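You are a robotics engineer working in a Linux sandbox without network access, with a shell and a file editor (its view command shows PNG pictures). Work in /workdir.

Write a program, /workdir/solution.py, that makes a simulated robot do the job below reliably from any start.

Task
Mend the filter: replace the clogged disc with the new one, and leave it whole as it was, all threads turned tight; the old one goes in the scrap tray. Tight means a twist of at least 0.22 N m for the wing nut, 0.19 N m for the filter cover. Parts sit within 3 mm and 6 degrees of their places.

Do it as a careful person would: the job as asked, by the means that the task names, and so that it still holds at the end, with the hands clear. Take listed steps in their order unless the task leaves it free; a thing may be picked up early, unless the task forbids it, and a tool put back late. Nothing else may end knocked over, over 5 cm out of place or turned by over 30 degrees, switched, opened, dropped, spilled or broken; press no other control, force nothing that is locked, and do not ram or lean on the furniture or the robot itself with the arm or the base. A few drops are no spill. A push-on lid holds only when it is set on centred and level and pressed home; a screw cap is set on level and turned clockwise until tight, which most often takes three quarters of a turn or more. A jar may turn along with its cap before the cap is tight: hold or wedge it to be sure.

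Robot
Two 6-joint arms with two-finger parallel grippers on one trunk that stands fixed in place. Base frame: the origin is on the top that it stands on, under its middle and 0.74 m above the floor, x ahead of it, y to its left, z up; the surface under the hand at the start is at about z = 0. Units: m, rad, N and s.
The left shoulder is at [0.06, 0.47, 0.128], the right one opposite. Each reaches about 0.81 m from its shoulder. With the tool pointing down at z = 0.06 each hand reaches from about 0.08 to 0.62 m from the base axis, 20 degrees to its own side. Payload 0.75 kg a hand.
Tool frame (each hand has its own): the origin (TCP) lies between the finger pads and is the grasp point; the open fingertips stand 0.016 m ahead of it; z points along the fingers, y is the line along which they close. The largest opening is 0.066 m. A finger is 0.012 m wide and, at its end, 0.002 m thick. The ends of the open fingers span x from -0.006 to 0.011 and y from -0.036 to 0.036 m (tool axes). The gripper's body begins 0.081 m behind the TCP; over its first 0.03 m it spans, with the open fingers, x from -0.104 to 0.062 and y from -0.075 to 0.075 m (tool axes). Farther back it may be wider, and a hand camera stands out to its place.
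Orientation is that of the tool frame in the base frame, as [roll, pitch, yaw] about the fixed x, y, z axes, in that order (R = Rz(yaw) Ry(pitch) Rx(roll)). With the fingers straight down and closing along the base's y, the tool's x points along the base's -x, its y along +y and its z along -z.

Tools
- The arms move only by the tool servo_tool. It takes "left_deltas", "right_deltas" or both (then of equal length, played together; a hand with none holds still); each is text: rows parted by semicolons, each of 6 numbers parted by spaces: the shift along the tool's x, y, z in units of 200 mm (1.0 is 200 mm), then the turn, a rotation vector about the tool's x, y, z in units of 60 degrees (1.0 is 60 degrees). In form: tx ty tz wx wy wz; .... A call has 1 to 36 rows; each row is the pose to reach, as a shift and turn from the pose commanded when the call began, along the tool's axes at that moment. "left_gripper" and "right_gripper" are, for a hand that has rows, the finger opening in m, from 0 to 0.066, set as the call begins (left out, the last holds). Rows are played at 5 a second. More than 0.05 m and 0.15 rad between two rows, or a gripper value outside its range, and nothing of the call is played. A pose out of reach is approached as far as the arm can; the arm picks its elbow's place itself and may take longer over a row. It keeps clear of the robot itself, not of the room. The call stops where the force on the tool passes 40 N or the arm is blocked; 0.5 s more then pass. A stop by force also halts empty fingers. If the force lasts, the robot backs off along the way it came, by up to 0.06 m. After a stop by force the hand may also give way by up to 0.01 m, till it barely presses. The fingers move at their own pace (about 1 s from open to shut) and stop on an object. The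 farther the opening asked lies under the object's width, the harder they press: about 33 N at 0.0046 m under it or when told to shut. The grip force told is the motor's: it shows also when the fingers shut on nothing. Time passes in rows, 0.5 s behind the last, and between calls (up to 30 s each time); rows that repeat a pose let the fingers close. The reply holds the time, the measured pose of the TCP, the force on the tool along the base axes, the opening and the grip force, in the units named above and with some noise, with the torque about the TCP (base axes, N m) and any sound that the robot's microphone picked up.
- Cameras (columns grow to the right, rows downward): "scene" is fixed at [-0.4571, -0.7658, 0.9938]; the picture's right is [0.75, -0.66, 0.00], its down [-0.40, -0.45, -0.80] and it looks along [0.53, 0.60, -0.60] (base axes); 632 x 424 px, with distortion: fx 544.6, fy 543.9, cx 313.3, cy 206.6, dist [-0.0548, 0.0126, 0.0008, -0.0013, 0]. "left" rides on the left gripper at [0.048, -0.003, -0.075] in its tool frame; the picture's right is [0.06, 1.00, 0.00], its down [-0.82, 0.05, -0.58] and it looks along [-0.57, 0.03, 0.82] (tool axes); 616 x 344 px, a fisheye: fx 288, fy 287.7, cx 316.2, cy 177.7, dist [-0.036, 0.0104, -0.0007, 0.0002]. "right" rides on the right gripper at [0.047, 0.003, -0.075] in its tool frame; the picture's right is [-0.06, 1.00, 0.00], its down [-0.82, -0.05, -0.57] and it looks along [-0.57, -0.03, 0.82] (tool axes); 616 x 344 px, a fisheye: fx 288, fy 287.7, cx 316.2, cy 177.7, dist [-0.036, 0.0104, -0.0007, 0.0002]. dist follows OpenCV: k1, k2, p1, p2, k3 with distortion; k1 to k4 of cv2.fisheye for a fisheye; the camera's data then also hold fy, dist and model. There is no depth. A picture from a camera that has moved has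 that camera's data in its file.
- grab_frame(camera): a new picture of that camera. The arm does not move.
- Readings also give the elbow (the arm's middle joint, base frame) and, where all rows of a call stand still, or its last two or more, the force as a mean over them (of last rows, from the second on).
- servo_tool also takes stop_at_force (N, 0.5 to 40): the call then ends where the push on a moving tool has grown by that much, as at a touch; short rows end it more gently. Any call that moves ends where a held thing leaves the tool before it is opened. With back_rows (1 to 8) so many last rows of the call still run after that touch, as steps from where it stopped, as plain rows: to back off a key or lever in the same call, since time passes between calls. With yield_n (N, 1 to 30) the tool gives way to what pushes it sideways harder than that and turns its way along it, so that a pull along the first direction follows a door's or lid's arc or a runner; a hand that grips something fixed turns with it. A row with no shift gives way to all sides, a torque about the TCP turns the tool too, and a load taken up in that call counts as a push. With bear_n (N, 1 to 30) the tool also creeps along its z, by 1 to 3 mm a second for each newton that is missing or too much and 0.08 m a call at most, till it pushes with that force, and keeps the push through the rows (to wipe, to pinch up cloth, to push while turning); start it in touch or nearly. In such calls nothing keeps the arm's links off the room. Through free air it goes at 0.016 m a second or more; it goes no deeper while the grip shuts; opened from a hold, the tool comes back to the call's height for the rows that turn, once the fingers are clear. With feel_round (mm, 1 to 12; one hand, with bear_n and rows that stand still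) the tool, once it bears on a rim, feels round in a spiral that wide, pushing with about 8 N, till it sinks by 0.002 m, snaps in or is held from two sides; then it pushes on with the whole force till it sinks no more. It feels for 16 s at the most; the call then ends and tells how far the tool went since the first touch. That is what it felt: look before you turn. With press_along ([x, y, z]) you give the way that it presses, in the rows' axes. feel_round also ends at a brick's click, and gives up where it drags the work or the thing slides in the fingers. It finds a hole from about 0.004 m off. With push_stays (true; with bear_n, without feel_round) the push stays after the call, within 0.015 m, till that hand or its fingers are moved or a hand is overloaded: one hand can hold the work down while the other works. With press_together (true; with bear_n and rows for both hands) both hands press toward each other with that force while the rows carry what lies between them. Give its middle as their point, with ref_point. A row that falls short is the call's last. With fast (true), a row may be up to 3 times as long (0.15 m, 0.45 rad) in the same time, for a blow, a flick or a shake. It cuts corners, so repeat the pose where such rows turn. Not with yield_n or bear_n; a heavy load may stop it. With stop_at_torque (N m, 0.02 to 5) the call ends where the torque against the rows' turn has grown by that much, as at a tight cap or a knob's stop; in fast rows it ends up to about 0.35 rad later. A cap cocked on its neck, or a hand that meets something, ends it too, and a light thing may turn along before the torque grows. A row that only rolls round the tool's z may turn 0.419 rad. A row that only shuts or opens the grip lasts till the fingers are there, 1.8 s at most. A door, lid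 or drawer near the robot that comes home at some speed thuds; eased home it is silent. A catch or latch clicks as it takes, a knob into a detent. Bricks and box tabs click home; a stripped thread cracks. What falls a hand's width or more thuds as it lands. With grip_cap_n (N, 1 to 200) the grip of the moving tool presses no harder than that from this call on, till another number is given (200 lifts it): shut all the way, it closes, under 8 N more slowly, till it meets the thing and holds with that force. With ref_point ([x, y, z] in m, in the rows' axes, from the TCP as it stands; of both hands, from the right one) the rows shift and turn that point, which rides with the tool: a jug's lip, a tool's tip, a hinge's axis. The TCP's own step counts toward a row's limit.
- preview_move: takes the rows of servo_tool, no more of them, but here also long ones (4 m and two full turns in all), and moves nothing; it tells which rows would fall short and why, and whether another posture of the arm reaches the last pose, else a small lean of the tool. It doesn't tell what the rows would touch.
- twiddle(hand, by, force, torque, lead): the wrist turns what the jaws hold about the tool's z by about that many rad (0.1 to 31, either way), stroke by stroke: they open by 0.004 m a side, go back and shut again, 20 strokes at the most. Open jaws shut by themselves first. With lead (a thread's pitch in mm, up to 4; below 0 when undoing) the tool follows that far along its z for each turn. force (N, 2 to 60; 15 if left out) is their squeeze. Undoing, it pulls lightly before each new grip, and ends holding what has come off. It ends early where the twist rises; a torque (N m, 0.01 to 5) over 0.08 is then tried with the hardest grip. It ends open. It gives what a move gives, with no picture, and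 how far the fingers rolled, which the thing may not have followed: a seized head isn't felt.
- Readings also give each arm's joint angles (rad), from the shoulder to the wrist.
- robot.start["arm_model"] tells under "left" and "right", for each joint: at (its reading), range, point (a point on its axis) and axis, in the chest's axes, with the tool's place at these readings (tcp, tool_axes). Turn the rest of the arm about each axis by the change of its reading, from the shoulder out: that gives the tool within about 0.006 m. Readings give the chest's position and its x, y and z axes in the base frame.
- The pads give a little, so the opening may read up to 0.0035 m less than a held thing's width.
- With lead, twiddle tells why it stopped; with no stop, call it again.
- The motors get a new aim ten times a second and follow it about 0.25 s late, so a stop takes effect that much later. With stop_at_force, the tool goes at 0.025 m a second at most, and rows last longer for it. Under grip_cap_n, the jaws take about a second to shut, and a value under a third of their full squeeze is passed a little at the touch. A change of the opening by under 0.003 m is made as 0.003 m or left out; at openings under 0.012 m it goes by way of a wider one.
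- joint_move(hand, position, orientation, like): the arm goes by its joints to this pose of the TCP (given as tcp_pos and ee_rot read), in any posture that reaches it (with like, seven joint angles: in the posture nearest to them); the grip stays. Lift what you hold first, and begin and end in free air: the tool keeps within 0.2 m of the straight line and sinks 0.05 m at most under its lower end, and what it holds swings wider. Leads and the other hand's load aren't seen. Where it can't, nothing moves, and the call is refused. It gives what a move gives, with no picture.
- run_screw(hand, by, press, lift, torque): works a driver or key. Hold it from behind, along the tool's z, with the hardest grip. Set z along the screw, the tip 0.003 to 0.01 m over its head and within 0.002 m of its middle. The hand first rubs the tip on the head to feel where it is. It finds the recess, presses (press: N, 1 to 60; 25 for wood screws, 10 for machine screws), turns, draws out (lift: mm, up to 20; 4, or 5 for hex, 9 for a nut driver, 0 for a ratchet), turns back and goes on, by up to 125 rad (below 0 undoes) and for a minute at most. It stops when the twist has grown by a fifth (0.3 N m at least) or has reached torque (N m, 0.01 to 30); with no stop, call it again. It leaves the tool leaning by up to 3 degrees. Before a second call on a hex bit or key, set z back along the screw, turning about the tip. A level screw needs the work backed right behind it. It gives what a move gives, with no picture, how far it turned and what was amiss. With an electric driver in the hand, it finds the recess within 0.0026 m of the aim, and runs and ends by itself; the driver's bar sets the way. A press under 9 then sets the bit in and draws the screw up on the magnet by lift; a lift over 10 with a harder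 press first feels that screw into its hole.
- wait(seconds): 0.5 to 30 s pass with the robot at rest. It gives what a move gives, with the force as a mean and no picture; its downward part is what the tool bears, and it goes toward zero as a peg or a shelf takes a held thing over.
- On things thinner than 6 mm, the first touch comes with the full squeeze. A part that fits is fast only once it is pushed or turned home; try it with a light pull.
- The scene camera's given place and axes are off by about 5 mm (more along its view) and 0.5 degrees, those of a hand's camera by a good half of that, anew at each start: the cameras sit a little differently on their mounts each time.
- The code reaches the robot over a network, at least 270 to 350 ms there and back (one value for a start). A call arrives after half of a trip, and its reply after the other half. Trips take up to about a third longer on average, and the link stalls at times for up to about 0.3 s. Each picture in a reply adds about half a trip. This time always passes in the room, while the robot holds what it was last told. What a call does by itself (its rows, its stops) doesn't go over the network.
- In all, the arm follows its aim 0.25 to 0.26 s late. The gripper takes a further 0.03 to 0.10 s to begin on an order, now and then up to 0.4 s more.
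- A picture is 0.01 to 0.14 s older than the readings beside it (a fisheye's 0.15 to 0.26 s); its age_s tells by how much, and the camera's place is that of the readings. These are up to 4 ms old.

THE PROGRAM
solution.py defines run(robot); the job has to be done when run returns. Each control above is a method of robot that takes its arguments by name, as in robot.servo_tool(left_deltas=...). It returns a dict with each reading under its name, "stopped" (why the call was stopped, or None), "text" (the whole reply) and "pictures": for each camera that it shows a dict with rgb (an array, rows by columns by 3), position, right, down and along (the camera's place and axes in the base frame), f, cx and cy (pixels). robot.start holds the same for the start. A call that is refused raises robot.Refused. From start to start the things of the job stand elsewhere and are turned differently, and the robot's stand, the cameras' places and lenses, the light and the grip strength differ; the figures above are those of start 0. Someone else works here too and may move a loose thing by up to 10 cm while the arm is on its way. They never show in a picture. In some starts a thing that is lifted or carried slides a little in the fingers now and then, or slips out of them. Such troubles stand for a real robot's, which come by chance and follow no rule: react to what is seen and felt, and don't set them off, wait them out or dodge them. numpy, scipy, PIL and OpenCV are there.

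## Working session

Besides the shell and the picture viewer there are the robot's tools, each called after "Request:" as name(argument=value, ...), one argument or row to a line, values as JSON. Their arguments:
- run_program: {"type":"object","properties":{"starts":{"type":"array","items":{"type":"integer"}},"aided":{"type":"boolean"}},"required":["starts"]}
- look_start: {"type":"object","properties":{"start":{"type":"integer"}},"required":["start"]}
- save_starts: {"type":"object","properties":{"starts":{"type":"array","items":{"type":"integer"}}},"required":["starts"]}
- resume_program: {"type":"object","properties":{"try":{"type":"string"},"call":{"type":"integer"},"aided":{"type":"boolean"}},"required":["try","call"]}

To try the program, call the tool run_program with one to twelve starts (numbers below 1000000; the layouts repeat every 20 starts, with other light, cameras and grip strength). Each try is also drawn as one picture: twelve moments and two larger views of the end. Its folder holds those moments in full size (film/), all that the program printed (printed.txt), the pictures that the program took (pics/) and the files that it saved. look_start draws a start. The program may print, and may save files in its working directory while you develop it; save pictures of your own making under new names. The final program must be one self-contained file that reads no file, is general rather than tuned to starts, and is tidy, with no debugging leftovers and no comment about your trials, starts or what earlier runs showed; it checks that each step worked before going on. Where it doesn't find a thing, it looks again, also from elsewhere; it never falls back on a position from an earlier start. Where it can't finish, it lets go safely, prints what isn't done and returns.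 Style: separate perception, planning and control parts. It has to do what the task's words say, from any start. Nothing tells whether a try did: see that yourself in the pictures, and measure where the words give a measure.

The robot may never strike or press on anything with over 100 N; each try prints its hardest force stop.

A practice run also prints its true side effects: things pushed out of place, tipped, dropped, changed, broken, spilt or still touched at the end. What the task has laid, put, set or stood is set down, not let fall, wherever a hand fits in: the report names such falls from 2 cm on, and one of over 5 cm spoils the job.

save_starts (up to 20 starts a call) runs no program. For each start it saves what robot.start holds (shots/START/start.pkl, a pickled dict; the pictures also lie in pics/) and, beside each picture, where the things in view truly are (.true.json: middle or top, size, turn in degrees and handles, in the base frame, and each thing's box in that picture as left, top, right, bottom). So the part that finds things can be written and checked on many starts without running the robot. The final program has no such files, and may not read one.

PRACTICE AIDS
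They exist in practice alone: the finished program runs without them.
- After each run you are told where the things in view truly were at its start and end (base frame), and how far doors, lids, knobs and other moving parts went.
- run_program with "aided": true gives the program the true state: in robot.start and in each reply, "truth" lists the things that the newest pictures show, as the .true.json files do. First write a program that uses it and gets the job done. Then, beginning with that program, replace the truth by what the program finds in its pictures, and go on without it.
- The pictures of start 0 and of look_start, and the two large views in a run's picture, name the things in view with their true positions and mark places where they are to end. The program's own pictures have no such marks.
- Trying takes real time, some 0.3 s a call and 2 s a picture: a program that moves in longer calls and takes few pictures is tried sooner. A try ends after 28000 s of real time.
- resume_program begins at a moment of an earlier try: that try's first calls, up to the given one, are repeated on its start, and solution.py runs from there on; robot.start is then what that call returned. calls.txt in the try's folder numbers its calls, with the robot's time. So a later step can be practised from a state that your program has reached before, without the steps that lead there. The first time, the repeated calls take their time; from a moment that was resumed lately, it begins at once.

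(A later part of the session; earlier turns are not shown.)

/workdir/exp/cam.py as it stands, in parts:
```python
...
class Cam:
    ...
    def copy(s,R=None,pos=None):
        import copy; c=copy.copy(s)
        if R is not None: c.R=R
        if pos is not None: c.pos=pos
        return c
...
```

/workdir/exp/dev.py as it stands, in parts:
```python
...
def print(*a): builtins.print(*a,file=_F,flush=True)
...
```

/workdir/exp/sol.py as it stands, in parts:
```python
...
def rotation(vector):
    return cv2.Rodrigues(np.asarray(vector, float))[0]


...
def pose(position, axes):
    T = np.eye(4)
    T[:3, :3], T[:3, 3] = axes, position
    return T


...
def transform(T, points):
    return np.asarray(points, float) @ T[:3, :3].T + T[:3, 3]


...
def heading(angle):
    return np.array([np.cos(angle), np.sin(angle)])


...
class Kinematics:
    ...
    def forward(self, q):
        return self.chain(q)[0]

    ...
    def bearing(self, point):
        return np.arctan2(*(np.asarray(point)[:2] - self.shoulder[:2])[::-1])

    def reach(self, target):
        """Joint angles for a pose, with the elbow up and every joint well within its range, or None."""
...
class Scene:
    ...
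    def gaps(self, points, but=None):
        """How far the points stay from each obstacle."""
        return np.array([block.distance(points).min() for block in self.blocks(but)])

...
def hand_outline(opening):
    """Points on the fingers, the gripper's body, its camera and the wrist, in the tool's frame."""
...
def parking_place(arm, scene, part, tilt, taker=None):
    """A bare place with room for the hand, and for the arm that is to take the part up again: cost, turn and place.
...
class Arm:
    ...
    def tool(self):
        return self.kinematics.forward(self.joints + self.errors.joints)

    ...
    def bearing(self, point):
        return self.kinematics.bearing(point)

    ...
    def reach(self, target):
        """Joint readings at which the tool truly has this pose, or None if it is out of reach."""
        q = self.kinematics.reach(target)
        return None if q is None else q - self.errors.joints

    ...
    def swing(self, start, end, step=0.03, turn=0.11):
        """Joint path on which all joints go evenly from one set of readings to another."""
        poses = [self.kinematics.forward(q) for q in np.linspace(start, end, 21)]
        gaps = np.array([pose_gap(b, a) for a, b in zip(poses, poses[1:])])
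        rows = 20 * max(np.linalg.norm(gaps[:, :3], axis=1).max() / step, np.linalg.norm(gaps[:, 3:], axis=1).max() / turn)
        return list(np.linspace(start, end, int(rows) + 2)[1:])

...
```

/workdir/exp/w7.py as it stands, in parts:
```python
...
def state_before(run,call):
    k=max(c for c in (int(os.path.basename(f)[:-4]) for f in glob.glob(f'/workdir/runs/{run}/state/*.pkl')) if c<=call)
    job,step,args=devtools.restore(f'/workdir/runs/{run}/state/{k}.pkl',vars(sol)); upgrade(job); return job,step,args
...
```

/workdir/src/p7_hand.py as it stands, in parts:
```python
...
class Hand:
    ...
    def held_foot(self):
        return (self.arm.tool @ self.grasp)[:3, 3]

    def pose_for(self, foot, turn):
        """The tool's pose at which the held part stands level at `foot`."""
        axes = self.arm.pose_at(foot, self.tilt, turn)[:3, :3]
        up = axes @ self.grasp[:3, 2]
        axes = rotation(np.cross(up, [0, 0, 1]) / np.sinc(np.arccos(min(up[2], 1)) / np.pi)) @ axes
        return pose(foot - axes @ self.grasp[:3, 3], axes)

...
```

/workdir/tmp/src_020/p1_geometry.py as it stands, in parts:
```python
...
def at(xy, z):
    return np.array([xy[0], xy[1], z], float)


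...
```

```bash
cd /workdir; cat runs/023_start58/printed.txt | head -20; grep -v '^  #' runs/023_start58/trace.txt | head -40; grep '^  #' runs/023_start58/trace.txt | tail -12; ls runs/023_start58 runs/023_start58/state runs/023_start58/film; cat exp/off.py; cat exp/res.py
```

```text
Trouble: no way to get there.
Trouble: no way to get there.
Trouble: no way to get there.
Trouble: no way to get there.
Trouble: no way to get there.
Trouble: no way to get there.
Trouble: no way to get there.
Trouble: no way to get there.
Stopped: too many troubles in one step.
Trouble: no way to get there.
Trouble: no way to get there.
Trouble: no way to get there.
Trouble: no way to get there.
Trouble: no way to get there.
Trouble: no way to get there.
Trouble: no way to get there.
Trouble: no way to get there.
Stopped: too many troubles in one step.
Not done: the filter cover is not in its place; the new disc is not in its place; the clogged disc is still in the filter.
STEP get_bearings call 0 real 1 MB 88
filter 0.41945016 0.9029057406094968 [189.4  -1.2  50.2]
calibrated 0.0006484573605603674 [-0.4  0.2  0.3  2.8 -0.6 -0.6] [-0.8 -0.3  0.2  1.4  1.  -1.7]
filter 0.41942286 0.8830616583982991 [189.3  -1.1  50.2]
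tray 0.9908659 [array([ 257., -273.,   20.])]
leaflet (array([ 0.4, -0.1], dtype=float32), array([0.3, 0.3], dtype=float32)) 11.68937
fit new disc [ 105. -157.    0.] [0.2 0.3 0.1] 0 0.81 
STEP take_off_cover filter cover call 71 real 320 MB 292
fit filter cover [189.3  -1.1  50. ] [ 0.6 -0.5 -0.1] 90 0.97 
seized filter cover 0.0373 [-1.1 -0.3  0.1 -0.3  0.1  0.1]
stroke 297 [189.9  -1.6  52.5] -0.08 0.037
seized filter cover 0.0373 [-1.4 -0.4 -0.2 -0.1  0.1 -0.3]
stroke 298 [189.9  -1.6  55. ] -0.09 0.0373
seized filter cover 0.0376 [-1.  -0.8 -1.6  0.5  0.4 -0.3]
stroke 298 [189.9  -1.6  57.4] -0.06 0.0376
seized filter cover 0.038 [-2.2  0.5 -1.3  0.5  0.5 -0.1]
stroke 297 [189.9  -1.6  59. ] -0.1 0.038
pull 0.005 3.2 8.0
fit filter cover [189.9  -1.6  59. ] [-0.  -0.3 -0. ] -160 0.98 
seized filter cover 0.038 [-0.6 -0.8  0.2 -0.4  0.  -0. ]
TROUBLE no way to get there
TROUBLE no way to get there
TROUBLE no way to get there
TROUBLE no way to get there
TROUBLE no way to get there
TROUBLE no way to get there
TROUBLE no way to get there
TROUBLE no way to get there
STEP withdraw call 121 real 456 MB 292
TROUBLE no way to get there
TROUBLE no way to get there
TROUBLE no way to get there
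TROUBLE no way to get there
TROUBLE no way to get there
TROUBLE no way to get there
TROUBLE no way to get there
TROUBLE no way to get there
  #118 servo l n=2  t=271.7 p=[194.1   6.  335. ] F=[-4.4, 12.8, -10.5] Mz=0.0 w=0.038 q6=0.012
  #119 servo l n=2  t=273.1 p=[194.1   6.  335. ] F=[-3.0, 13.3, -11.2] Mz=0.04 w=0.038 q6=0.012
  #120 servo l n=2  t=274.7 p=[194.1   6.  335. ] F=[-4.3, 12.6, -11.0] Mz=0.06 w=0.038 q6=0.012
  #121 servo l n=2  t=276.3 p=[194.1   6.  335. ] F=[-4.1, 12.1, -10.5] Mz=0.04 w=0.038 q6=0.012
  #122 servo l n=2  t=277.7 p=[194.1   6.  335. ] F=[-3.0, 12.7, -11.2] Mz=-0.01 w=0.038 q6=0.012
  #123 servo l n=2  t=279.3 p=[194.1   6.  335. ] F=[-3.1, 12.6, -10.7] Mz=0.02 w=0.038 q6=0.012
  #124 servo l n=2  t=280.9 p=[194.1   6.  335. ] F=[-2.9, 12.7, -10.9] Mz=-0.01 w=0.038 q6=0.012
  #125 servo l n=2  t=282.3 p=[194.1   6.  335. ] F=[-3.8, 13.3, -11.4] Mz=0.02 w=0.038 q6=0.012
  #126 servo l n=2  t=284.0 p=[194.1   6.  335. ] F=[-3.9, 12.8, -11.3] Mz=0.04 w=0.038 q6=0.012
  #127 servo l n=2  t=285.4 p=[194.1   6.  335. ] F=[-3.4, 12.9, -11.0] Mz=0.06 w=0.038 q6=0.012
  #128 servo l n=2  t=286.9 p=[194.1   6.  335. ] F=[-2.8, 13.0, -10.8] Mz=0.05 w=0.038 q6=0.012
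  #129 servo l n=2  t=288.4 p=[194.1   6.  335. ] F=[-3.6, 12.1, -11.4] Mz=0.0 w=0.038 q6=0.012
runs/023_start58:
calls.txt
film
film.png
fits.pkl
pics
printed.txt
solution.py
state
trace.txt
views.pkl

runs/023_start58/film:
00_0s.png
01_18s.png
02_30s.png
03_51s.png
04_72s.png
05_93s.png
06_108s.png
07_127s.png
08_188s.png
09_222s.png
10_248s.png
11_289s.png

runs/023_start58/state:
0.pkl
121.pkl
71.pkl
import sol,pickle,glob,time
from sol import *
np.set_printoptions(precision=2,suppress=True,linewidth=170)
def read_pose(r,h): return pose(r[h+'_tcp_pos'],Rotation.from_euler('xyz',r[h+'_ee_rot']).as_matrix())
def load(run):
    L=pickle.load(open(sorted(glob.glob(f'/workdir/runs/{run}*/log.pkl'),key=len)[0],'rb')); out=[]; last=None
    for i,(tag,h,kw,r) in enumerate(L):
        if 'left_tcp_pos' in r: last=r
        for n,p in r.get('pictures',{}).items():
            v=View(p); v.hand=n; v.tag=tag; v.i=i+1; v.truth=r.get('truth'); v.read=last
            if n!='scene':
                v.joints=np.array(last[n+'_joint angles'])[Kinematics.JOINTS]; v.tool_read=read_pose(last,n)
            out.append(v)
    return out
def kins(s):
    st=pickle.load(open(f'/workdir/shots/{s%20}/start.pkl','rb')); ch=pose(st['chest position'],np.eye(3))
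    return {h:Kinematics(st['arm_model'][h],ch) for h in('left','right')}
def wr(f,im): cv2.imwrite(f,im[...,::-1] if im.ndim==3 else im)
def draw(v,curves,scale=3,crop=None,gamma=0.7):
    im=(255*(v.rgb/255.)**gamma).astype(np.uint8)
    x0,y0,x1,y1=crop or (0,0,im.shape[1],im.shape[0])
    im=cv2.resize(im[y0:y1,x0:x1],None,fx=scale,fy=scale,interpolation=cv2.INTER_CUBIC)
    for i,c in enumerate(curves):
        c=np.asarray(c); uv=v.project(c) if c.shape[-1]==3 else c
        uv=(uv-[x0,y0]+0.5)*scale-0.5
        col=[(0,255,0),(255,0,255),(0,255,255),(255,255,0)][i%4]
        for p in uv.reshape(-1,2):
            if np.isfinite(p).all() and np.abs(p).max()<1e4: cv2.circle(im,tuple(np.round(p*16).astype(int)),16,col,-1,cv2.LINE_AA,4)
    return im
def placed(run,s):
    V=load(run); K=kins(s); cal=pickle.load(open(f'/workdir/tmp/cal{s}.pkl','rb'))
    for v in V:
        if v.hand in K:
            E=ArmErrors(K[v.hand]); E.values=cal[v.hand]; E.place(v)
    return V
def zoom(v,P,size=0.035,n=500,curves=(),gamma=1.0):
    """virtual pinhole view towards P, upright"""
    P=np.asarray(P,float); d=P-v.position; D=np.linalg.norm(d); d/=D
    up=np.array([0,0,1.]) if abs(d[2])<0.95 else np.array([1.,0,0])
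    r=np.cross(d,up); r/=np.linalg.norm(r); u=np.cross(r,d)
    a=np.linspace(-size,size,n); G=P+a[None,:,None]*r-a[:,None,None]*u
    uv=v.project(G).astype(np.float32); im=cv2.remap(v.rgb,uv[...,0],uv[...,1],cv2.INTER_CUBIC)
    im=np.ascontiguousarray((255*(im/255.)**gamma).astype(np.uint8))
    for i,c in enumerate(curves):
        c=np.asarray(c,float).reshape(-1,3)-v.position; c=c*D/(c@d)[:,None]
        for x,y in zip(c@r,-(c@u)):
            cv2.circle(im,(int((x+size)/2/size*(n-1)*16),int((y+size)/2/size*(n-1)*16)),16,[(0,255,0),(255,0,255),(0,255,255),(255,255,0)][i%4],-1,cv2.LINE_AA,4)
    return im
def tile(ims,c,f='/workdir/tmp/m.png'):
    ims=list(ims)+[np.zeros_like(ims[0])]*(-len(ims)%c)
    wr(f,np.vstack([np.hstack(ims[i:i+c]) for i in range(0,len(ims),c)]))
def survey_views(run):
    s=int(run.split('start')[1]); V=[v for v in load(run) if v.hand!='scene'][:22]; K=kins(s); E={h:ArmErrors(K[h]) for h in K}
    class A(Arm):
        def __init__(a,v,h): a.kinematics=K[h]; a.hand=h; a.link=type('L',(),{'reading':v.read})
    for v in V: v.joints=A(v,v.hand).joints; v.width=v.read[v.hand+'_grip_width']
    T={}
    for v in V:
        for t in v.truth or []:
            if 'centre' in t: T[t['name']]=t
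    return V,E,T
def calibrated(s,suffix=''):
    V,E,T=survey_views(f'013_start{s}'); cal=pickle.load(open(f'/workdir/tmp/cal{s}{suffix}.pkl','rb'))
    for h in E: E[h].values=cal[h]
    for v in V: E[v.hand].place(v)
    return V,E,T
ALL=[0,1,3,4,5,7,8,9,10,11,12,13]
def stream(f):
    with open(f,'rb') as i:
        while True:
            try: x=pickle.load(i)
            except EOFError: return
            yield from (x if isinstance(x,list) else [x])
def fits(run,file='fits'):
    for f in sorted(glob.glob(f'/workdir/runs/{run}/{file}.pkl')):
        for r in stream(f):
            vs=[]
            for d in r['views']:
                v=View.__new__(View); v.__dict__.update(d); vs.append(v)
            r['views']=vs; r['run']=f.split('/')[-2]; yield r
def part_of(r):
    n=r['name']
    return Cover() if 'cover' in n else WingNut() if 'nut' in n else Ring() if 'ring' in n else Disc(r['colour'],0)
def show(r,T=None,size=0.04,n=300,shape=None,text=None,gamma=0.8,z=None):
    v=r['views'][0]; p=part_of(r); T=r['pose'] if T is None else T; shape=shape or p.shape
    e=transform(T,shape.edges(transform(np.linalg.inv(T),v.position))[0])
    im=zoom(v,transform(T,[0,0,p.hold if z is None else z]),size,n,[e[::2]],gamma)
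    cv2.putText(im,text or f"{r['run'][4:]} #{r['call']} {r['kind']} {r['quality']:.2f}",(3,13),0,0.45,(255,255,255),1,cv2.LINE_AA)
    return im
import sys; sys.path.insert(0,'/workdir/exp')
import sol, devtools
from sol import *
from devtools import note
def resume(robot,run,call):
    link=Link(devtools.recorded(robot)); devtools.N[0]=call
    link.call('wait',seconds=0.5)
    job,step,args=devtools.restore(f'/workdir/runs/{run}/state/{call}.pkl',vars(sol),link)
    return job,step,args
def truth(*names):
    note('TRUTH',[(t['name'],t['centre'],t['yaw'],t['tilt']) for t in devtools.LAST.get('truth') or [] if t['name'] in names and 'centre' in t])
def resume_holding(robot,run,state,call,name,tilt=0.0,h='left'):
    job,step,args=resume(robot,run,state); devtools.N[0]=call
    hand=getattr(job,h); part=[p for p in job.scene.parts if p.name==name][0]
    T=hand.arm.tool; foot=T[:3,3]+PAD_DEPTH*T[:3,2]-[0,0,part.hold]
    hand.part,hand.tilt=part,tilt; hand.grasp=np.linalg.inv(T)@upright(foot,np.arctan2(T[1,1],T[0,1]))
    hand.arm.anchor()
    return job,hand,part
```

```bash
cd /workdir; cat src/p0_head.py src/p1_geometry.py src/p1z_colours.py
```

```text
import copy
from functools import cached_property

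import cv2
import numpy as np
from scipy import ndimage, spatial
from scipy.spatial.transform import Rotation
import sys; sys.path.insert(0, '/workdir/exp'); from devtools import note, record, recorded, keep_views, checkpoint, gather  #DEV

BENCH_X, BENCH_Y = (-0.16, 0.60), (-0.55, 0.62)
BOARD_TOP = 0.01
OPEN, PAD_DEPTH, HOVER = 0.066, 0.0115, 0.04
TURNS = np.radians([0, 25, -25, 50, -50, 75, -75, 100, -100])
ANY_TURN, ANY_TILT = np.radians(range(-165, 180, 15)), (0.35, 0.15, 0.0, 0.55, 0.7, -0.25, -0.5, -0.7)
WRIST_FRICTION, FIRM_PULL = 0.08, 13.0
WOOD_TINT = np.log([1.31, 1.40])
CAMERA_SEAT = np.array([0.048, 0.0, -0.075])
FINGERTIPS = np.array([[0.0086, -0.0328, 0.016], [0.0086, 0.0336, 0.016]])
FINGER_SHADOW = np.array([[0.0095, -0.0005, 0.017], [-0.005, -0.0005, 0.017], [0.0095, 0.003, 0.017], [0.018, 0.024, -0.03],
                          [0.024, 0.075, -0.05], [0.0, 0.09, -0.07], [-0.025, 0.001, -0.08]])


class Trouble(Exception):
    """A step that did not work out."""


# ----------------------------------------------------------------------------
# Geometry: poses, arm kinematics, cameras
# ----------------------------------------------------------------------------

def rotation(vector):
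    return cv2.Rodrigues(np.asarray(vector, float))[0]


def rotation_vector(matrix):
    return Rotation.from_matrix(matrix).as_rotvec()


def pose(position, axes):
    T = np.eye(4)
    T[:3, :3], T[:3, 3] = axes, position
    return T


def pose_gap(target, now):
    """Shift and turn (base axes) that lead from one pose to another."""
    return np.r_[target[:3, 3] - now[:3, 3], rotation_vector(target[:3, :3] @ now[:3, :3].T)]


def transform(T, points):
    return np.asarray(points, float) @ T[:3, :3].T + T[:3, 3]


def at(xy, z):
    return np.array([xy[0], xy[1], z], float)


def heading(angle):
    return np.array([np.cos(angle), np.sin(angle)])


def wrap(angle, period=2 * np.pi):
    return (angle + period / 2) % period - period / 2


def circle(radius, count=72):
    a = np.linspace(0, 2 * np.pi, count, endpoint=False)
    return radius * np.stack([np.cos(a), np.sin(a), 0 * a], -1)


def cylinder(radius, low, high):
    return np.vstack([circle(radius) + [0, 0, low], circle(radius) + [0, 0, high]])


def box(length, width, low, high):
    return np.array([[x * length / 2, y * width / 2, z] for x in (-1, 1) for y in (-1, 1) for z in (low, high)])


def upright(position, yaw=0.0):
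    return pose(position, rotation([0, 0, yaw]))


def raised(T, rise):
    return pose(T[:3, 3] + [0, 0, rise], T[:3, :3])


def yaw_of(T):
    return np.arctan2(T[1, 0], T[0, 0])


def lean_of(T):
    return np.arccos(np.clip(T[2, 2], -1, 1))


class Kinematics:
    """The six moving joints of one arm."""

    JOINTS = [0, 1, 3, 4, 5, 6]
    SPARE = np.array([0.1, 0.1, 0.1, 0.1, 0.03, 0.08])

    def __init__(self, model, chest):
        self.rest = np.array(model["at"])[self.JOINTS]
        self.limits = np.array(model["range"])[self.JOINTS]
        self.points = transform(chest, np.array(model["point"])[self.JOINTS])
        axes = np.array(model["axis"])[self.JOINTS] @ chest[:3, :3].T
        self.axes = axes / np.linalg.norm(axes, axis=1, keepdims=True)
        tool_axes = Rotation.from_matrix(np.array(model["tool_axes"]).T).as_matrix()
        self.tool = chest @ pose(model["tcp"], tool_axes)
        self.shoulder = self.points[1]

    def chain(self, q):
        """Tool pose, and a point and the direction of every joint axis."""
        T, points, axes = np.eye(4), [], []
        for point, axis, turn in zip(self.points, self.axes, q - self.rest):
            points.append(T[:3, :3] @ point + T[:3, 3])
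            axes.append(T[:3, :3] @ axis)
            R = rotation(axis * turn)
            T = T @ pose(point - R @ point, R)
        return T @ self.tool, np.array(points), np.array(axes)

    def forward(self, q):
        return self.chain(q)[0]

    def jacobian(self, q, point=None):
        T, points, axes = self.chain(q)
        point = T[:3, 3] if point is None else point
        return T, np.vstack([np.cross(axes, point - points).T, axes.T])

    def inverse(self, target, seed):
        q = np.array(seed, float)
        for _ in range(60):
            T, J = self.jacobian(q)
            gap = pose_gap(target, T)
            if np.abs(gap).max() < 1e-5:
                return q
            step = np.linalg.solve(J.T @ J + 1e-6 * np.eye(6), J.T @ gap)
            q += step * min(1.0, 0.3 / np.abs(step).max())
        return None

    def stretch(self, q):
        """How nearly straight the arm is, up to 1."""
        shoulder, elbow, wrist = self.chain(q)[1][[1, 2, 4]]
        return np.linalg.norm(wrist - shoulder) / (np.linalg.norm(elbow - shoulder) + np.linalg.norm(wrist - elbow))

    def bearing(self, point):
        return np.arctan2(*(np.asarray(point)[:2] - self.shoulder[:2])[::-1])

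    def reach(self, target):
        """Joint angles for a pose, with the elbow up and every joint well within its range, or None."""
        q = self.rest.copy()
        q[0] += wrap(self.bearing(target[:3, 3]) - self.bearing(self.tool[:3, 3])) * self.axes[0][2]
        across = self.forward(q)[:3, :3].T @ target[:3, 0]
        q[5] += np.arctan2(across[1], across[0]) * (self.axes[5] @ self.tool[:3, 2])
        q = self.inverse(target, q)
        if q is None:
            return None
        q[5] = wrap(q[5])
        return q if np.all((q > self.limits[:, 0] + self.SPARE) & (q < self.limits[:, 1] - self.SPARE)) else None


class View:
    """One picture with its lens and the pose of its camera."""

    def __init__(self, picture):
        self.rgb = picture["rgb"]
        axes = np.array([picture["right"], picture["down"], picture["along"]]).T
        self.read_pose = pose(picture["position"], Rotation.from_matrix(axes).as_matrix())
        self.pose = self.read_pose
        self.focal = np.array([picture["f"], picture.get("fy", picture["f"])])
        self.centre = np.array([picture["cx"], picture["cy"]])
        self.dist = np.array(picture.get("dist", np.zeros(5)), float)
        self.fisheye = picture.get("model") == "fisheye"

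    @property
    def position(self):
        return self.pose[:3, 3]

    @cached_property
    def tints(self):
        return tints_of(self.rgb)

    def colours(self, pixels):
        return Colours(self.sample(self.tints, pixels))

    def sees(self, pixels):
        return self.sample(self.clear, pixels) > 250

    @cached_property
    def clear(self):
        """The pixels of a hand camera that show the room rather than the fingers or the lens's rim."""
        mask = np.zeros(self.rgb.shape[:2], np.uint8)
        cv2.circle(mask, tuple(np.round(self.centre).astype(int)), int(1.03 * self.focal[0]), 255, -1)
        mask[[0, 1, -2, -1]] = 0
        return self.blank(mask, [transform(self.tool, (FINGER_SHADOW + [0, self.width / 2, 0]) * [1, side, 1]) for side in (-1, 1)])

    def blank(self, mask, solids):
        for solid in solids:
            cv2.fillConvexPoly(mask, cv2.convexHull(np.round(self.project(solid)).astype(np.int32)), 0)
        return mask

    def without(self, *solids):
        """The same view with all that some convex solids cover left out."""
        view = copy.copy(self)
        view.tints, view.clear = self.tints, self.blank(self.clear.copy(), solids)
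        return view

    def pixels(self, local):
        """Pixels of points given in the camera's own axes."""
        k = self.dist
        if self.fisheye:
            r = np.hypot(local[..., 0], local[..., 1]) + 1e-12
            t = np.arctan2(r, local[..., 2])
            t2 = t * t
            flat = local[..., :2] * (t * (1 + t2 * (k[0] + t2 * (k[1] + t2 * (k[2] + t2 * k[3])))) / r)[..., None]
        else:
            depth = np.maximum(local[..., 2], 1e-3)
            a, b = np.clip(local[..., 0] / depth, -1.5, 1.5), np.clip(local[..., 1] / depth, -1.5, 1.5)
            r2 = a * a + b * b
            gain = 1 + r2 * (k[0] + r2 * (k[1] + r2 * k[4]))
            flat = np.stack([a * gain + 2 * k[2] * a * b + k[3] * (r2 + 2 * a * a),
                             b * gain + k[2] * (r2 + 2 * b * b) + 2 * k[3] * a * b], -1)
        return flat * self.focal + self.centre

    def project(self, points):
        return self.pixels((np.asarray(points, float) - self.position) @ self.pose[:3, :3])

    @staticmethod
    def sample(image, pixels):
        grid = np.asarray(pixels, np.float32)
        values = cv2.remap(image, grid.reshape(-1, grid.shape[-2], 2), None, cv2.INTER_LINEAR)
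        return values.reshape(grid.shape[:-1] + image.shape[2:])


# ----------------------------------------------------------------------------
# Perception: colours
# ----------------------------------------------------------------------------

def ramp(value, low, high):
    return np.clip((value - low) / (high - low), 0, 1)


def tints_of(rgb):
    """Warmth, goldenness and lightness of every pixel, judged against the wood of the bench."""
    r, g, b = np.moveaxis(np.log(cv2.GaussianBlur(rgb.astype(np.float32), (0, 0), 0.7) + 4), -1, 0)
    tints = np.dstack([r - g, g - b, g])
    wood = (r - g > 0.13) & (r - g < 0.55) & (g - b > 0.12) & (g - b < 0.65) & (r > np.log(70))
    seen = np.median(tints[wood], axis=0) if wood.mean() > 0.03 else np.r_[WOOD_TINT, np.log(140)]
    return tints - np.r_[0.7 * (seen[:2] - WOOD_TINT), seen[2]].astype(np.float32)


class Colours:
    """How much some tints look like each of the colours that matter, from 0 to 1."""

    def __init__(self, tints):
        self.warm, self.gold, self.light = np.moveaxis(tints, -1, 0)

    @property
    def tones(self):
        """Three channels in which steps of equal size are about equally easy to see."""
        weight = ramp(self.light, -2.5, -1.0)
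        return np.stack([self.light, 2.5 * weight * (self.warm + self.gold), 1.5 * weight * (self.warm - self.gold)], -1)

    @property
    def wood(self):
        return ((self.warm + self.gold > 0.33) & (self.warm > 0.11) & (self.warm - self.gold < 0.3)
                & (self.gold < 0.8) & (self.light > -1.2)).astype(np.float32)

    def unfaded(self, strength, lightness):
        """The strength that a hue would have without the glare that fades it; `lightness` is where that begins."""
        return strength * (1 + 4 * ramp(self.light, lightness, lightness + 0.5))

    @property
    def red(self):
        return ramp(self.unfaded(self.warm - self.gold, -0.1), 0.15, 0.6)

    @property
    def yellow(self):
        return ramp(self.unfaded(self.gold - 2 * np.maximum(self.warm, 0), 0.0), 0.2, 0.55)

    @property
    def blue(self):
        return ramp(self.unfaded(-self.warm - self.gold, -0.1), 0.3, 0.9)

    @property
    def plain(self):
        return ramp(self.warm + self.gold, 0.5, 0.2) * ramp(self.warm + self.gold, -0.9, -0.3)

    @property
    def pale(self):
        return self.plain * ramp(self.light, -1.2, -0.7)

    @property
    def dark(self):
        return np.maximum(self.plain * ramp(self.light, 0.1, -0.3), ramp(self.light, -0.9, -1.4))

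    @property
    def dull(self):
        faded = ramp(self.warm, 0.26, 0.19) * ramp(self.light, 0.35, 0.1)
        return np.maximum(ramp(self.light, 0.1, -0.4), faded) * (1 - np.maximum(self.yellow, self.blue)) * (1 - self.red)
```

```bash
cd /workdir; cat src/p2z_things.py src/p3_shapes.py src/p4_scene.py
```

```text
# ----------------------------------------------------------------------------
# The things of the job
# ----------------------------------------------------------------------------

class Shape:
    """A part's form, measured from its foot: convex solids, and the rims that show on its upper faces.

    A rim is a radius and a height; a negative radius is the rim of a hole."""

    def __init__(self, solids, rims=(), glass=()):
        self.solids, self.rims, self.glass = solids, rims, list(glass)
        points = np.vstack(solids)
        self.height, self.radius = points[:, 2].max(), np.hypot(points[:, 0], points[:, 1]).max()
        self.hull = cylinder(self.radius + 0.001, 0, self.height)[::4]

    def edges(self, eye):
        """Points on the edges that can be seen from `eye`, and the edges' directions."""
        found = [silhouette(self.solids, self.glass, eye)]
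        for radius, height in self.rims:
            rim = circle(abs(radius), 48 if radius > 0 else 32)
            if radius > 0:
                rim = rim[rim[:, :2] @ eye[:2] > 1.5 * radius ** 2]
            if eye[2] > height + 0.02:
                found.append((rim + [0, 0, height], np.cross([0, 0, -1], rim) / radius))
        return [np.vstack(column) for column in zip(*found)]


class Thread:
    """A right-hand thread: its pitch, its length, the twist that makes it tight, and half of the widest stroke."""

    def __init__(self, pitch, length, tight, swing):
        self.pitch, self.length, self.tight, self.swing = pitch, length, tight, swing
        self.strokes = int(1.5 * length / pitch * np.pi / swing) + 3


DISC = Shape([cylinder(0.023, 0, 0.014)], [(0.0228, 0.014), (-0.008, 0.014)])
RING = Shape([cylinder(0.023, 0, 0.0117)], [(0.0228, 0.0115), (-0.0082, 0.012)])
NUT = Shape([cylinder(0.0137, 0, 0.003), cylinder(0.0079, 0, 0.018), box(0.0412, 0.0055, 0.0043, 0.0197)],
            [(-0.0044, 0.018)])
COVER = Shape([np.vstack([cylinder(0.0283, 0.125, 0.127), circle(0.02) + [0, 0, 0.133]]),
               np.vstack([cylinder(0.0185, 0.13, 0.146), circle(0.017) + [0, 0, 0.148]])])
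HELD_COVER = Shape(COVER.solids + [cylinder(0.0297, 0, 0.014)])
LYING_COVER = Shape(HELD_COVER.solids, glass=[cylinder(0.028, 0.013, 0.126)])

BOARD_SIZE, TRAY_SIZE = (0.22, 0.09), (0.14, 0.11)
TRAY_FLOOR, TRAY_RIM = 0.004, 0.025
NECK_FOOT, NECK_TOP, SPINDLE_TOP = 0.05, 0.066, 0.166
LAYERS = 5


class Part:
    """A loose part: what it looks like, how it is held, where it belongs, and where it was last seen.

    `seat` is the height of its foot in the whole filter. The pads hold it `hold` above its foot, `width` apart,
    with the hand leaning forward by one of its `tilts`."""

    name = shape = colour = seat = thread = None
    hold, width, tilts = 0.012, 0.0443, (0.35, 0.5)
    winged = tall = False

    def __init__(self):
        self.pose, self.done, self.missed = None, False, []

    @property
    def foot(self):
        return self.pose[:3, 3]

    @property
    def hold_point(self):
        return transform(self.pose, [0, 0, self.hold])

    @property
    def lying(self):
        return lean_of(self.pose) > 1

    @property
    def entry(self):
        """The height at which the part comes to rest on the filter before it is turned."""
        return self.seat + (self.thread.length if self.thread else 0)

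    @property
    def perched(self):
        """Whether the part has caught on something above that height."""
        return self.foot[2] > self.entry + 0.003


class Disc(Part):
    shape = DISC

    def __init__(self, colour, layer):
        super().__init__()
        self.name = {"red": "new", "dull": "clogged"}.get(colour, colour) + " disc"
        self.colour, self.seat = colour, NECK_TOP + layer * DISC.height


class Ring(Part):
    name, shape, colour = "pressure ring", RING, "plain"
    seat, hold = NECK_TOP + LAYERS * DISC.height, 0.011


class WingNut(Part):
    name, shape, colour, winged = "wing nut", NUT, "pale", True
    seat, thread = Ring.seat + 0.012, Thread(0.00125, 0.008, 0.22, np.pi / 2)
    width, tilts = 0.041, (0.0,)


class Cover(Part):
    """It is held by its knob, or round its body if it has fallen over."""

    name, shape, colour, tall = "filter cover", COVER, "dark", True
    seat, thread, tilts = NECK_FOOT, Thread(0.003, 0.009, 0.19, 2.6), (0.4,)

    @property
    def hold(self):
        return 0.08 if self.lying else 0.142

    @property
    def width(self):
        return 0.056 if self.lying else 0.0373


# ----------------------------------------------------------------------------
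# Perception: finding shapes in pictures
# ----------------------------------------------------------------------------

class TopView:
    """One level above the bench as seen from straight above, pieced together from pictures.

    `share` tells for each of the named colours how much every cell looks like it."""

    STEP = 0.002

    def __init__(self, views, level, *names):
        self.grid, coarse = bench_grid(self.STEP, level), bench_grid(5 * self.STEP, level)
        total, votes = 0, dict.fromkeys(names, 0)
        for view in views:
            pixels = refined(view.project(coarse), 5)
            steep = refined((view.position[2] - level) / np.linalg.norm(coarse - view.position, axis=-1), 5)
            weight, colours = view.sees(pixels) * (steep > 0.3) * steep ** 4, view.colours(pixels)
            total = total + weight
            votes = {name: votes[name] + weight * getattr(colours, name) for name in names}
        self.share = {name: votes[name] / (total + 1e-6) for name in names}
        self.seen = (total > 1e-3).astype(np.float32)

    def match(self, inside, around, shape, reach, angles=(0.0,)):
        """For every cell, how well a shape fits there, and at which angle.

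        `shape(x, y)` gives two masks: where the colour `inside` should be, and where the colour `around`."""
        span = np.arange(-round(reach / self.STEP), round(reach / self.STEP) + 1) * self.STEP
        x, y = np.meshgrid(span, span, indexing="ij")
        scores = []
        for angle in angles:
            c, s = heading(angle)
            score = 1.0
            for name, mask in zip((inside, around), shape(c * x + s * y, c * y - s * x)):
                kernel = (mask / mask.sum()).astype(np.float32)
                hits, seen = (cv2.filter2D(a.astype(np.float32), -1, kernel, borderType=cv2.BORDER_CONSTANT)
                              for a in (self.share[name] * self.seen, self.seen))
                score = score * np.maximum(hits, 0) / np.maximum(seen, 0.7)
            scores.append(score)
        return np.max(scores, 0), np.asarray(angles)[np.argmax(scores, 0)]

    def peaks(self, score, least, spacing=0.03):
        """The cells at which a score has its peaks, the best first."""
        top = score >= ndimage.maximum_filter(score, int(2 * spacing / self.STEP) + 1)
        found = []
        for cell in sorted(map(tuple, np.argwhere(top & (score > least))), key=lambda cell: -score[cell]):
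            if all(np.linalg.norm(self.grid[cell] - self.grid[other]) > spacing for other in found):
                found.append(cell)
        return found


def silhouette(solids, glass, eye, spacing=0.0015):
    """Points on the outline of a group of convex solids, seen from `eye`, and the outline's direction there.

    Solids of glass blur the edges that they overlap, and show none of their own."""
    ahead = np.mean([solid.mean(0) for solid in solids], 0) - eye
    axes = np.linalg.svd(ahead[None])[2]
    axes *= np.sign(axes[0] @ ahead)
    axes[2] = np.cross(axes[0], axes[1])

    def flat(points):
        local = (points - eye) @ axes.T
        return local[:, 1:] / local[:, :1]

    hulls = [spatial.ConvexHull(flat(solid)) for solid in solids + glass]
    points, directions = [], []
    for solid, hull in zip(solids, hulls):
        corners = solid[np.r_[hull.vertices, hull.vertices[0]]]
        steps = np.diff(corners, axis=0)
        lengths = np.linalg.norm(steps, axis=1)
        ends = np.cumsum(lengths)
        marks = np.arange(spacing / 2, ends[-1], spacing)
        edge = np.searchsorted(ends, marks)
        along = steps[edge] / lengths[edge, None]
        found = corners[edge + 1] - along * (ends[edge] - marks)[:, None]
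        free = np.ones(len(found), bool)
        for other in hulls:
            if other is not hull:
                free &= (flat(found) @ other.equations[:, :2].T + other.equations[:, 2]).max(1) > 1e-3
        points.append(found[free])
        directions.append(along[free])
    return np.vstack(points), np.vstack(directions)


def edge_offsets(view, colour, pixels, normals, reach):
    """How far along each normal a patch of the colour ends, how plainly, and whether that place is in view."""
    marks = np.arange(-reach - 3, reach + 3.1, 0.5)
    lines = pixels[:, None] + marks[:, None] * normals[:, None]
    kernel = np.array([[1, 1, 1, 1, 0.7, 0, -0.7, -1, -1, -1, -1]], np.float32) / 4.7
    colours = view.colours(lines)
    likeness = getattr(colours, colour)
    inside = cv2.filter2D(likeness, -1, np.maximum(kernel, 0))
    contrast = np.linalg.norm(cv2.filter2D(colours.tones, -1, kernel), axis=-1)
    steps = np.maximum(cv2.filter2D(likeness, -1, kernel), 0.7 * inside * contrast / (contrast + 0.3))
    clear = cv2.erode(view.sees(lines).view(np.uint8), np.ones((1, 7))) > 0
    steps, clear, marks = (steps * clear)[:, 5:-5], clear[:, 5:-5], marks[5:-5]
    best = 1 + np.argmax((steps * (1 - 0.3 * np.abs(marks) / reach))[:, 1:-1], 1)
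    before, peak, after = (steps[np.arange(len(best)), best + k] for k in (-1, 0, 1))
    fine = np.clip((after - before) / np.maximum(2 * (2 * peak - before - after), 1e-6), -1, 1)
    return marks[best] + 0.5 * fine, peak, clear[:, len(marks) // 2]


class Fit:
    """The pose at which a shape's outline agrees best with the edges of its colour in some pictures.

    `freedom` tells how far the guess may be off: three shifts and three turns, along the base's axes
    or along `axes`. A seventh value takes up by how much the colour bleeds over its edges.
    `quality` is the share of the visible outline that found its edge."""

    BLEED = 0.8

    def __init__(self, views, shape, colour, guess, freedom, axes=np.eye(3), reach=0.006):
        moves = np.kron(np.eye(2), axes) * np.asarray(freedom, float)
        middle = np.mean([solid.mean(0) for solid in shape.solids], 0)
        values = np.zeros(7)

        def pose_of(values):
            change = moves @ values[:6]
            turned = rotation(change[3:]) @ guess[:3, :3]
            return pose(transform(guess, middle) + change[:3] - turned @ middle, turned)

        for narrow in (1, 1, 0.6, 0.6, 0.35, 0.35, 0.2, 0.2, 0.2):
            self.pose = pose_of(values)
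            rows, misses, weights, hits, visible, total = [], [], [], 0, 0, 0
            for view in views:
                points, directions = shape.edges(transform(np.linalg.inv(self.pose), view.position))
                pixels = view.project(transform(self.pose, points))
                along = view.project(transform(self.pose, points + 1e-4 * directions)) - pixels
                normals = along[:, ::-1] * [1, -1] / (np.linalg.norm(along, axis=1, keepdims=True) + 1e-9)
                scale = view.focal[0] / np.linalg.norm(transform(self.pose, middle) - view.position)
                window = max(2, round(reach * narrow * scale))
                offset, step, clear = edge_offsets(view, colour, pixels + normals * self.BLEED * values[6], normals, window)
                moved = [view.project(transform(pose_of(values + 1e-3 * unit), points)) for unit in np.eye(7)[:6]]
                slopes = [((m - pixels) * normals).sum(1) / 1e-3 for m in moved]
                rows.append(np.stack(slopes + [np.full(len(points), self.BLEED)], 1))
                misses.append(offset)
                weights.append(clear * ramp(step, 0.15, 0.5) / (1 + (offset / (0.4 * window)) ** 2))
                hits += (clear & (step > 0.25) & (np.abs(offset) < 1 + 0.0004 * scale)).sum()
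                visible, total = visible + clear.sum(), total + len(points)
            A, miss, weight = np.vstack(rows), np.concatenate(misses), 0.3 * np.concatenate(weights)
            values += np.linalg.solve(A.T * weight @ A + np.eye(7), A.T @ (weight * miss) - values)
        self.pose = pose_of(values)
        self.quality = hits / max(visible, 0.5 * total / len(views))


# ----------------------------------------------------------------------------
# Perception: the things on the bench
# ----------------------------------------------------------------------------

def box_distance(x, y, size):
    return np.maximum(np.abs(x) - size[0] / 2, np.abs(y) - size[1] / 2)


def find_filter(views):
    """The filter's axis and the direction of its pipes, from the dark pipes and the cover above them."""
    def pipes(x, y):
        distance = np.minimum(box_distance(x, y, (0.2, 0.03)), np.hypot(x, y) - 0.031)
        return distance < -0.003, (distance > 0.008) & (distance < 0.035)

    def flange(x, y):
        return np.hypot(x, y) < 0.025, np.abs(np.hypot(x, y) - 0.05) < 0.012

    low, high = (TopView(views, level, "dark", "wood") for level in (0.025, NECK_FOOT + 0.13))
    score, angle = low.match("dark", "wood", pipes, 0.14, np.radians(np.arange(0, 180, 6)))
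    score = score * high.match("dark", "wood", flange, 0.07)[0]
    for cell in low.peaks(score, 0.1)[:4]:
        guess = upright(at(low.grid[cell], NECK_FOOT))
        fit = Fit(views, COVER, "dark", guess, [0.01, 0.01, 0.002, 0, 0, 0], reach=0.012)
        note('filter', score[cell], fit.quality, fit.pose[:3, 3] * 1000)  #DEV
        if fit.quality > 0.55:
            return upright(at(fit.pose[:3, 3], 0), angle[cell])
    raise Trouble("the filter is not to be seen")


def find_tray(views):
    def outline(x, y):
        distance = box_distance(x, y, TRAY_SIZE)
        return (distance > -0.02) & (distance < -0.003), (distance > 0.004) & (distance < 0.016)

    top = TopView(views, TRAY_RIM - 0.005, "plain", "wood")
    score, angle = top.match("plain", "wood", outline, 0.12, np.radians(np.arange(0, 180, 5)))
    cells = top.peaks(score, 0.68)
    note('tray', score.max(), [top.grid[c] * 1000 for c in cells])  #DEV
    return upright(at(top.grid[cells[0]], 0), angle[cells[0]]) if cells else None


def find_leaflet(bare, grid):
    """The front edge of the large thing that stands at the back of the bench: its two ends, right to left."""
    labels, count = ndimage.label(ndimage.binary_opening(~bare & (grid[..., 0] > 0.22), iterations=2))
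    sizes = np.bincount(labels.ravel())[1:] * TopView.STEP ** 2
    if count == 0 or sizes.max() < 0.005:
        return None
    points = grid[labels == 1 + sizes.argmax()][:, :2]
    corners = cv2.approxPolyDP(points[spatial.ConvexHull(points).vertices].astype(np.float32), 0.006, True)[:, 0]
    edges = np.roll(corners, -1, 0) - corners
    front = np.argmin(edges[:, 1])
    return corners[front] + edges[front], corners[front]


def fit_resting(views, part, guess, slack=0.0005):
    """The best fit of a part that stands or lies near a guess; its height may be off by `slack`."""
    lying = lean_of(guess) > 1
    freedom = [0.007, 0.007, slack, 0, 0, 0.3 * part.winged + 0.1 * lying]
    yaws = np.radians(range(0, 180, 30)) if part.winged else [0]
    if not part.thread and guess[2, 3] > NECK_FOOT:
        spindle = cylinder(0.0085, part.shape.height + 0.002, SPINDLE_TOP - guess[2, 3]) + guess[:3, 3]
        views = [view.without(spindle) for view in views]
    shape, colour = (LYING_COVER, "plain") if lying else (part.shape, part.colour)
    fits = [Fit(views, shape, colour, guess @ upright([0, 0, 0], yaw), freedom, reach=reach)
            for yaw in yaws for reach in (0.004, 0.008)]
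    best = max(fits, key=lambda fit: fit.quality)
    note('fit', part.name, guess[:3, 3] * 1000, (best.pose[:3, 3] - guess[:3, 3]) * 1000, round(np.degrees(yaw_of(best.pose))), round(best.quality, 2), 'lying' * int(lying))  #DEV
    record('fit', part, views, guess, best)  #DEV
    return best


def fit_held(view, part, grasp):
    """The pose of a held part in the tool's frame, or None. It is taken to have slid only where that fits plainly better."""
    firm, loose = [0.002, 0.0005, 0.0007, 0.005, 0.015, 0.02], [0.003, 0.0005, 0.003, 0.005, 0.08, 0.02]
    shape = HELD_COVER if part.tall else part.shape
    fits = [Fit([view], shape, part.colour, view.tool @ grasp, freedom, view.tool[:3, :3], reach)
            for freedom, reach in ((firm, 0.003), (loose, 0.003), (loose, 0.006), (loose, 0.011))]
    best = fits[np.argmax([fit.quality - 0.03 * order for order, fit in enumerate(fits)])]
    found = np.linalg.inv(view.tool) @ best.pose
    note('held', part.name, pose_gap(found, grasp) * [1000, 1000, 1000, 57.3, 57.3, 57.3], np.array([f.quality for f in fits]) * 100)  #DEV
    record('held', part, [view], view.tool @ grasp, best)  #DEV
    return found if best.quality > 0.6 else None


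def standing_guesses(views, scene, part):
    """Poses at which something of the part's colour and size stands on the bench, the likeliest first."""
    size = 0.006 if part.winged else 0.02

    def outline(x, y):
        return np.hypot(x, y) < size, np.abs(np.hypot(x, y) - part.shape.radius - 0.01) < 0.004

    top = TopView(views, part.shape.height - 0.004 - 0.014 * part.tall, part.colour, "wood")
    places = [top.grid[cell] for cell in top.peaks(top.match(part.colour, "wood", outline, 0.05)[0], 0.15, 0.02)]
    return [upright(at(xy, scene.floor_at(xy))) for xy in places if scene.vacant(xy, but=part)][:5]


def lying_guesses(views, scene, part):
    """The like for a tall part that has fallen over."""
    length, radius = part.shape.height, part.shape.radius

    def outline(x, y):
        distance = box_distance(x, y, (2 * radius, length))
        return distance < -0.008, (distance > 0.01) & (distance < 0.02)

    top = TopView(views, radius, "plain", "wood")
    score, angle = top.match("plain", "wood", outline, 0.11, np.radians(range(0, 180, 6)))
    cells = [cell for cell in top.peaks(score, 0.3) if scene.vacant(top.grid[cell], but=part)]
    on_side = pose([0, -length / 2, 0], rotation([-np.pi / 2, 0, 0]))
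    return [upright(top.grid[cell], angle[cell] + turn) @ on_side for cell in cells[:2] for turn in (0, np.pi)]


def fits_on_filter(views, scene, part):
    """The fits of a part that sits somewhere between its seat and a little above its entry."""
    for height in {part.seat, part.entry, part.entry + 0.007}:
        fit = fit_resting(views, part, raised(scene.filter, height), 0.003)
        foot = at(scene.axis, np.clip(fit.pose[2, 3], part.seat, part.entry + 0.008))
        if np.linalg.norm(fit.pose[:3, 3] - foot) < 0.007:
            fit.pose[2, 3] = foot[2]
            yield fit


def search(views, scene, part):
    """The pose at which a part rests, or None. It is sooner believed near its last place than where it was missed before."""
    def merit(fit):
        far = 0 if part.pose is None else ramp(np.linalg.norm(fit.pose[:2, 3] - part.foot[:2]), 0.12, 0.3)
        return fit.quality - 0.2 * far - 0.1 * sum(np.linalg.norm(fit.pose[:3, 3] - foot) < 0.008 for foot in part.missed)

    guesses = standing_guesses(views, scene, part) + (lying_guesses(views, scene, part) if part.tall else [])
    fits = [fit_resting(views, part, guess) for guess in guesses
            if any(np.linalg.norm(view.position[:2] - guess[:2, 3]) < 0.35 for view in views)]
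    if part.pose is not None:
        fits += fits_on_filter(views, scene, part)
    best = max((fit for fit in fits if fit.quality > 0.62), key=merit, default=None)
    return None if best is None else best.pose


def colour_share(view, points, name):
    """How much the points that are in view look like a colour, or None if few of them are in view."""
    pixels = view.project(points)
    seen = view.sees(pixels)
    return float(getattr(view.colours(pixels), name)[seen].mean()) if seen.mean() > 0.15 else None


def top_colour(view, top):
    """The colour of the disc whose upper face has its middle at `top`."""
    face = np.vstack([circle(radius, 36) for radius in (0.013, 0.016, 0.019)]) + top
    shares = {name: colour_share(view, face, name) or 0 for name in ("yellow", "blue", "dull")}
    note('top', shares)  #DEV
    return max(shares, key=shares.get)


def over_tray(view, disc_pose):
    """Whether the tray's floor shows all round the place under a disc."""
    floor = np.vstack([circle(radius) for radius in (0.03, 0.034, 0.038)]) + at(disc_pose[:3, 3], TRAY_FLOOR)
    wood = colour_share(view.without(transform(disc_pose, DISC.hull)), floor, "wood")
    note('over tray', wood)  #DEV
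    return wood is not None and wood < 0.12
```

```bash
cd /workdir/exp; cat > x1.py <<'EOF'
from w7 import *
job,step,args=state_before('023_start58',121)
h=job.left; sc=job.scene
# fake link
import re
line=[l for l in open('/workdir/runs/023_start58/trace.txt') if '#120 ' in l][0]; print(line)
print(h.arm.aim, h.part, h.tilt, h.arm.link)
q=h.arm.aim
class A(Arm):
    joints=property(lambda s:s.q)
    width=0.038
h.arm.__class__=A; h.arm.q=q.copy(); arm=h.arm
print(arm.tool[:3,3], h.held_foot())
c,turn,foot=parking_place(arm,sc,h.part,h.tilt); print(c,turn,foot)
target=h.pose_for(foot+[0,0,0.03],turn)
outline=np.vstack([hand_outline(0.038),transform(h.grasp,h.part.shape.hull)])
start=arm.tool
for height in np.arange(max(start[2, 3], target[2, 3]), 0.4, 0.015):
    ends=[]
    for T in (start, target):
        across = at(heading(arm.bearing(T[:3, 3]) - np.pi / 2), 0)
        leaning = [pose(at(T[:3, 3], height), rotation(across * lean) @ T[:3, :3]) for lean in (0, 0.2, 0.4, 0.6)]
        print([arm.reach(T) is not None for T in leaning])
        ends.append(next((T for T in leaning if arm.reach(T) is not None), None))
    if ends[0] is None or ends[1] is None: continue
    up = arm.line(arm.joints, ends[0]); over = arm.swing(up[-1], arm.reach(ends[1]))
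    P=[transform(arm.kinematics.forward(q + arm.errors.joints), outline) for q in over]
    G=np.array([sc.gaps(p,h.part) for p in P]); print(height,G.min(0)*1000,G.min(1)*1000)
L=sc.leaflet; print(np.linalg.inv(L.inverse),L.half)
EOF
python3 x1.py
```

```text
  #120 servo l n=2  t=274.7 p=[194.1   6.  335. ] F=[-4.3, 12.6, -11.0] Mz=0.06 w=0.038 q6=0.012

[ 1.31  0.23  0.93 -0.05  1.56  0.02] <sol.Cover object at 0x7f4f64140980> 0.4089730257808439 None
[0.19 0.   0.34] [ 0.19 -0.    0.19]
0.007499999999998758 0.0 [0.33 0.44 0.  ]
[True, True, True, True]
[True, True, True, True]
0.34032757430751154 [163.71 194.25 211.16 173.23 399.07 408.54 591.73 223.2    0.   180.   144.   124.07  24.33 263.92 361.85 248.11 250.32  22.53  42.44 230.51] [ 22.53  26.58  44.04  68.02  78.53  61.94  46.67  32.47  19.75   8.54   0.     0.     0.     0.     0.    13.44  33.96  53.99  73.5   92.41 110.63]
[True, True, True, True]
[True, True, True, True]
0.35532757430751155 [172.54 199.91 223.52 174.44 405.84 409.09 594.1  229.44   0.   195.13 159.13 139.2   39.46 273.56 368.9  258.36 260.48  37.62  57.57 242.23] [ 37.62  41.58  55.28  76.31  84.42  67.81  52.52  38.29  25.56  14.32   4.59   0.     0.     0.     0.    13.2   33.77  53.86  73.42  92.37 110.63]
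[True, True, True, True]
[True, True, True, True]
0.37032757430751156 [182.27 205.62 236.19 176.92 413.06 410.15 596.79 236.46   0.   210.35 174.35 154.42  54.68 283.68 376.41 269.08 271.11  52.82  72.79 254.36] [ 52.82  56.89  68.34  86.8   90.37  73.74  58.42  44.17  31.4   20.14  10.38   2.12   0.     0.     0.    12.83  33.49  53.66  73.3   92.32 110.63]
[True, True, True, True]
[True, True, True, True]
0.3853275743075116 [192.93 211.48 249.11 180.62 420.69 411.63 599.72 244.21   0.   225.82 189.82 169.88  70.15 294.28 384.35 280.28 282.22  68.27  88.26 266.94] [ 68.27  72.7   82.85  99.27  96.48  79.82  64.46  50.16  37.34  26.03  16.23   7.94   1.13   0.     0.    12.16  32.99  53.31  73.08  92.22 110.63]
[[ 0.98 -0.2   0.    0.42]
 [ 0.2   0.98  0.    0.09]
 [ 0.    0.    1.    0.  ]
 [ 0.    0.    0.    1.  ]] [0.1  0.21]
```

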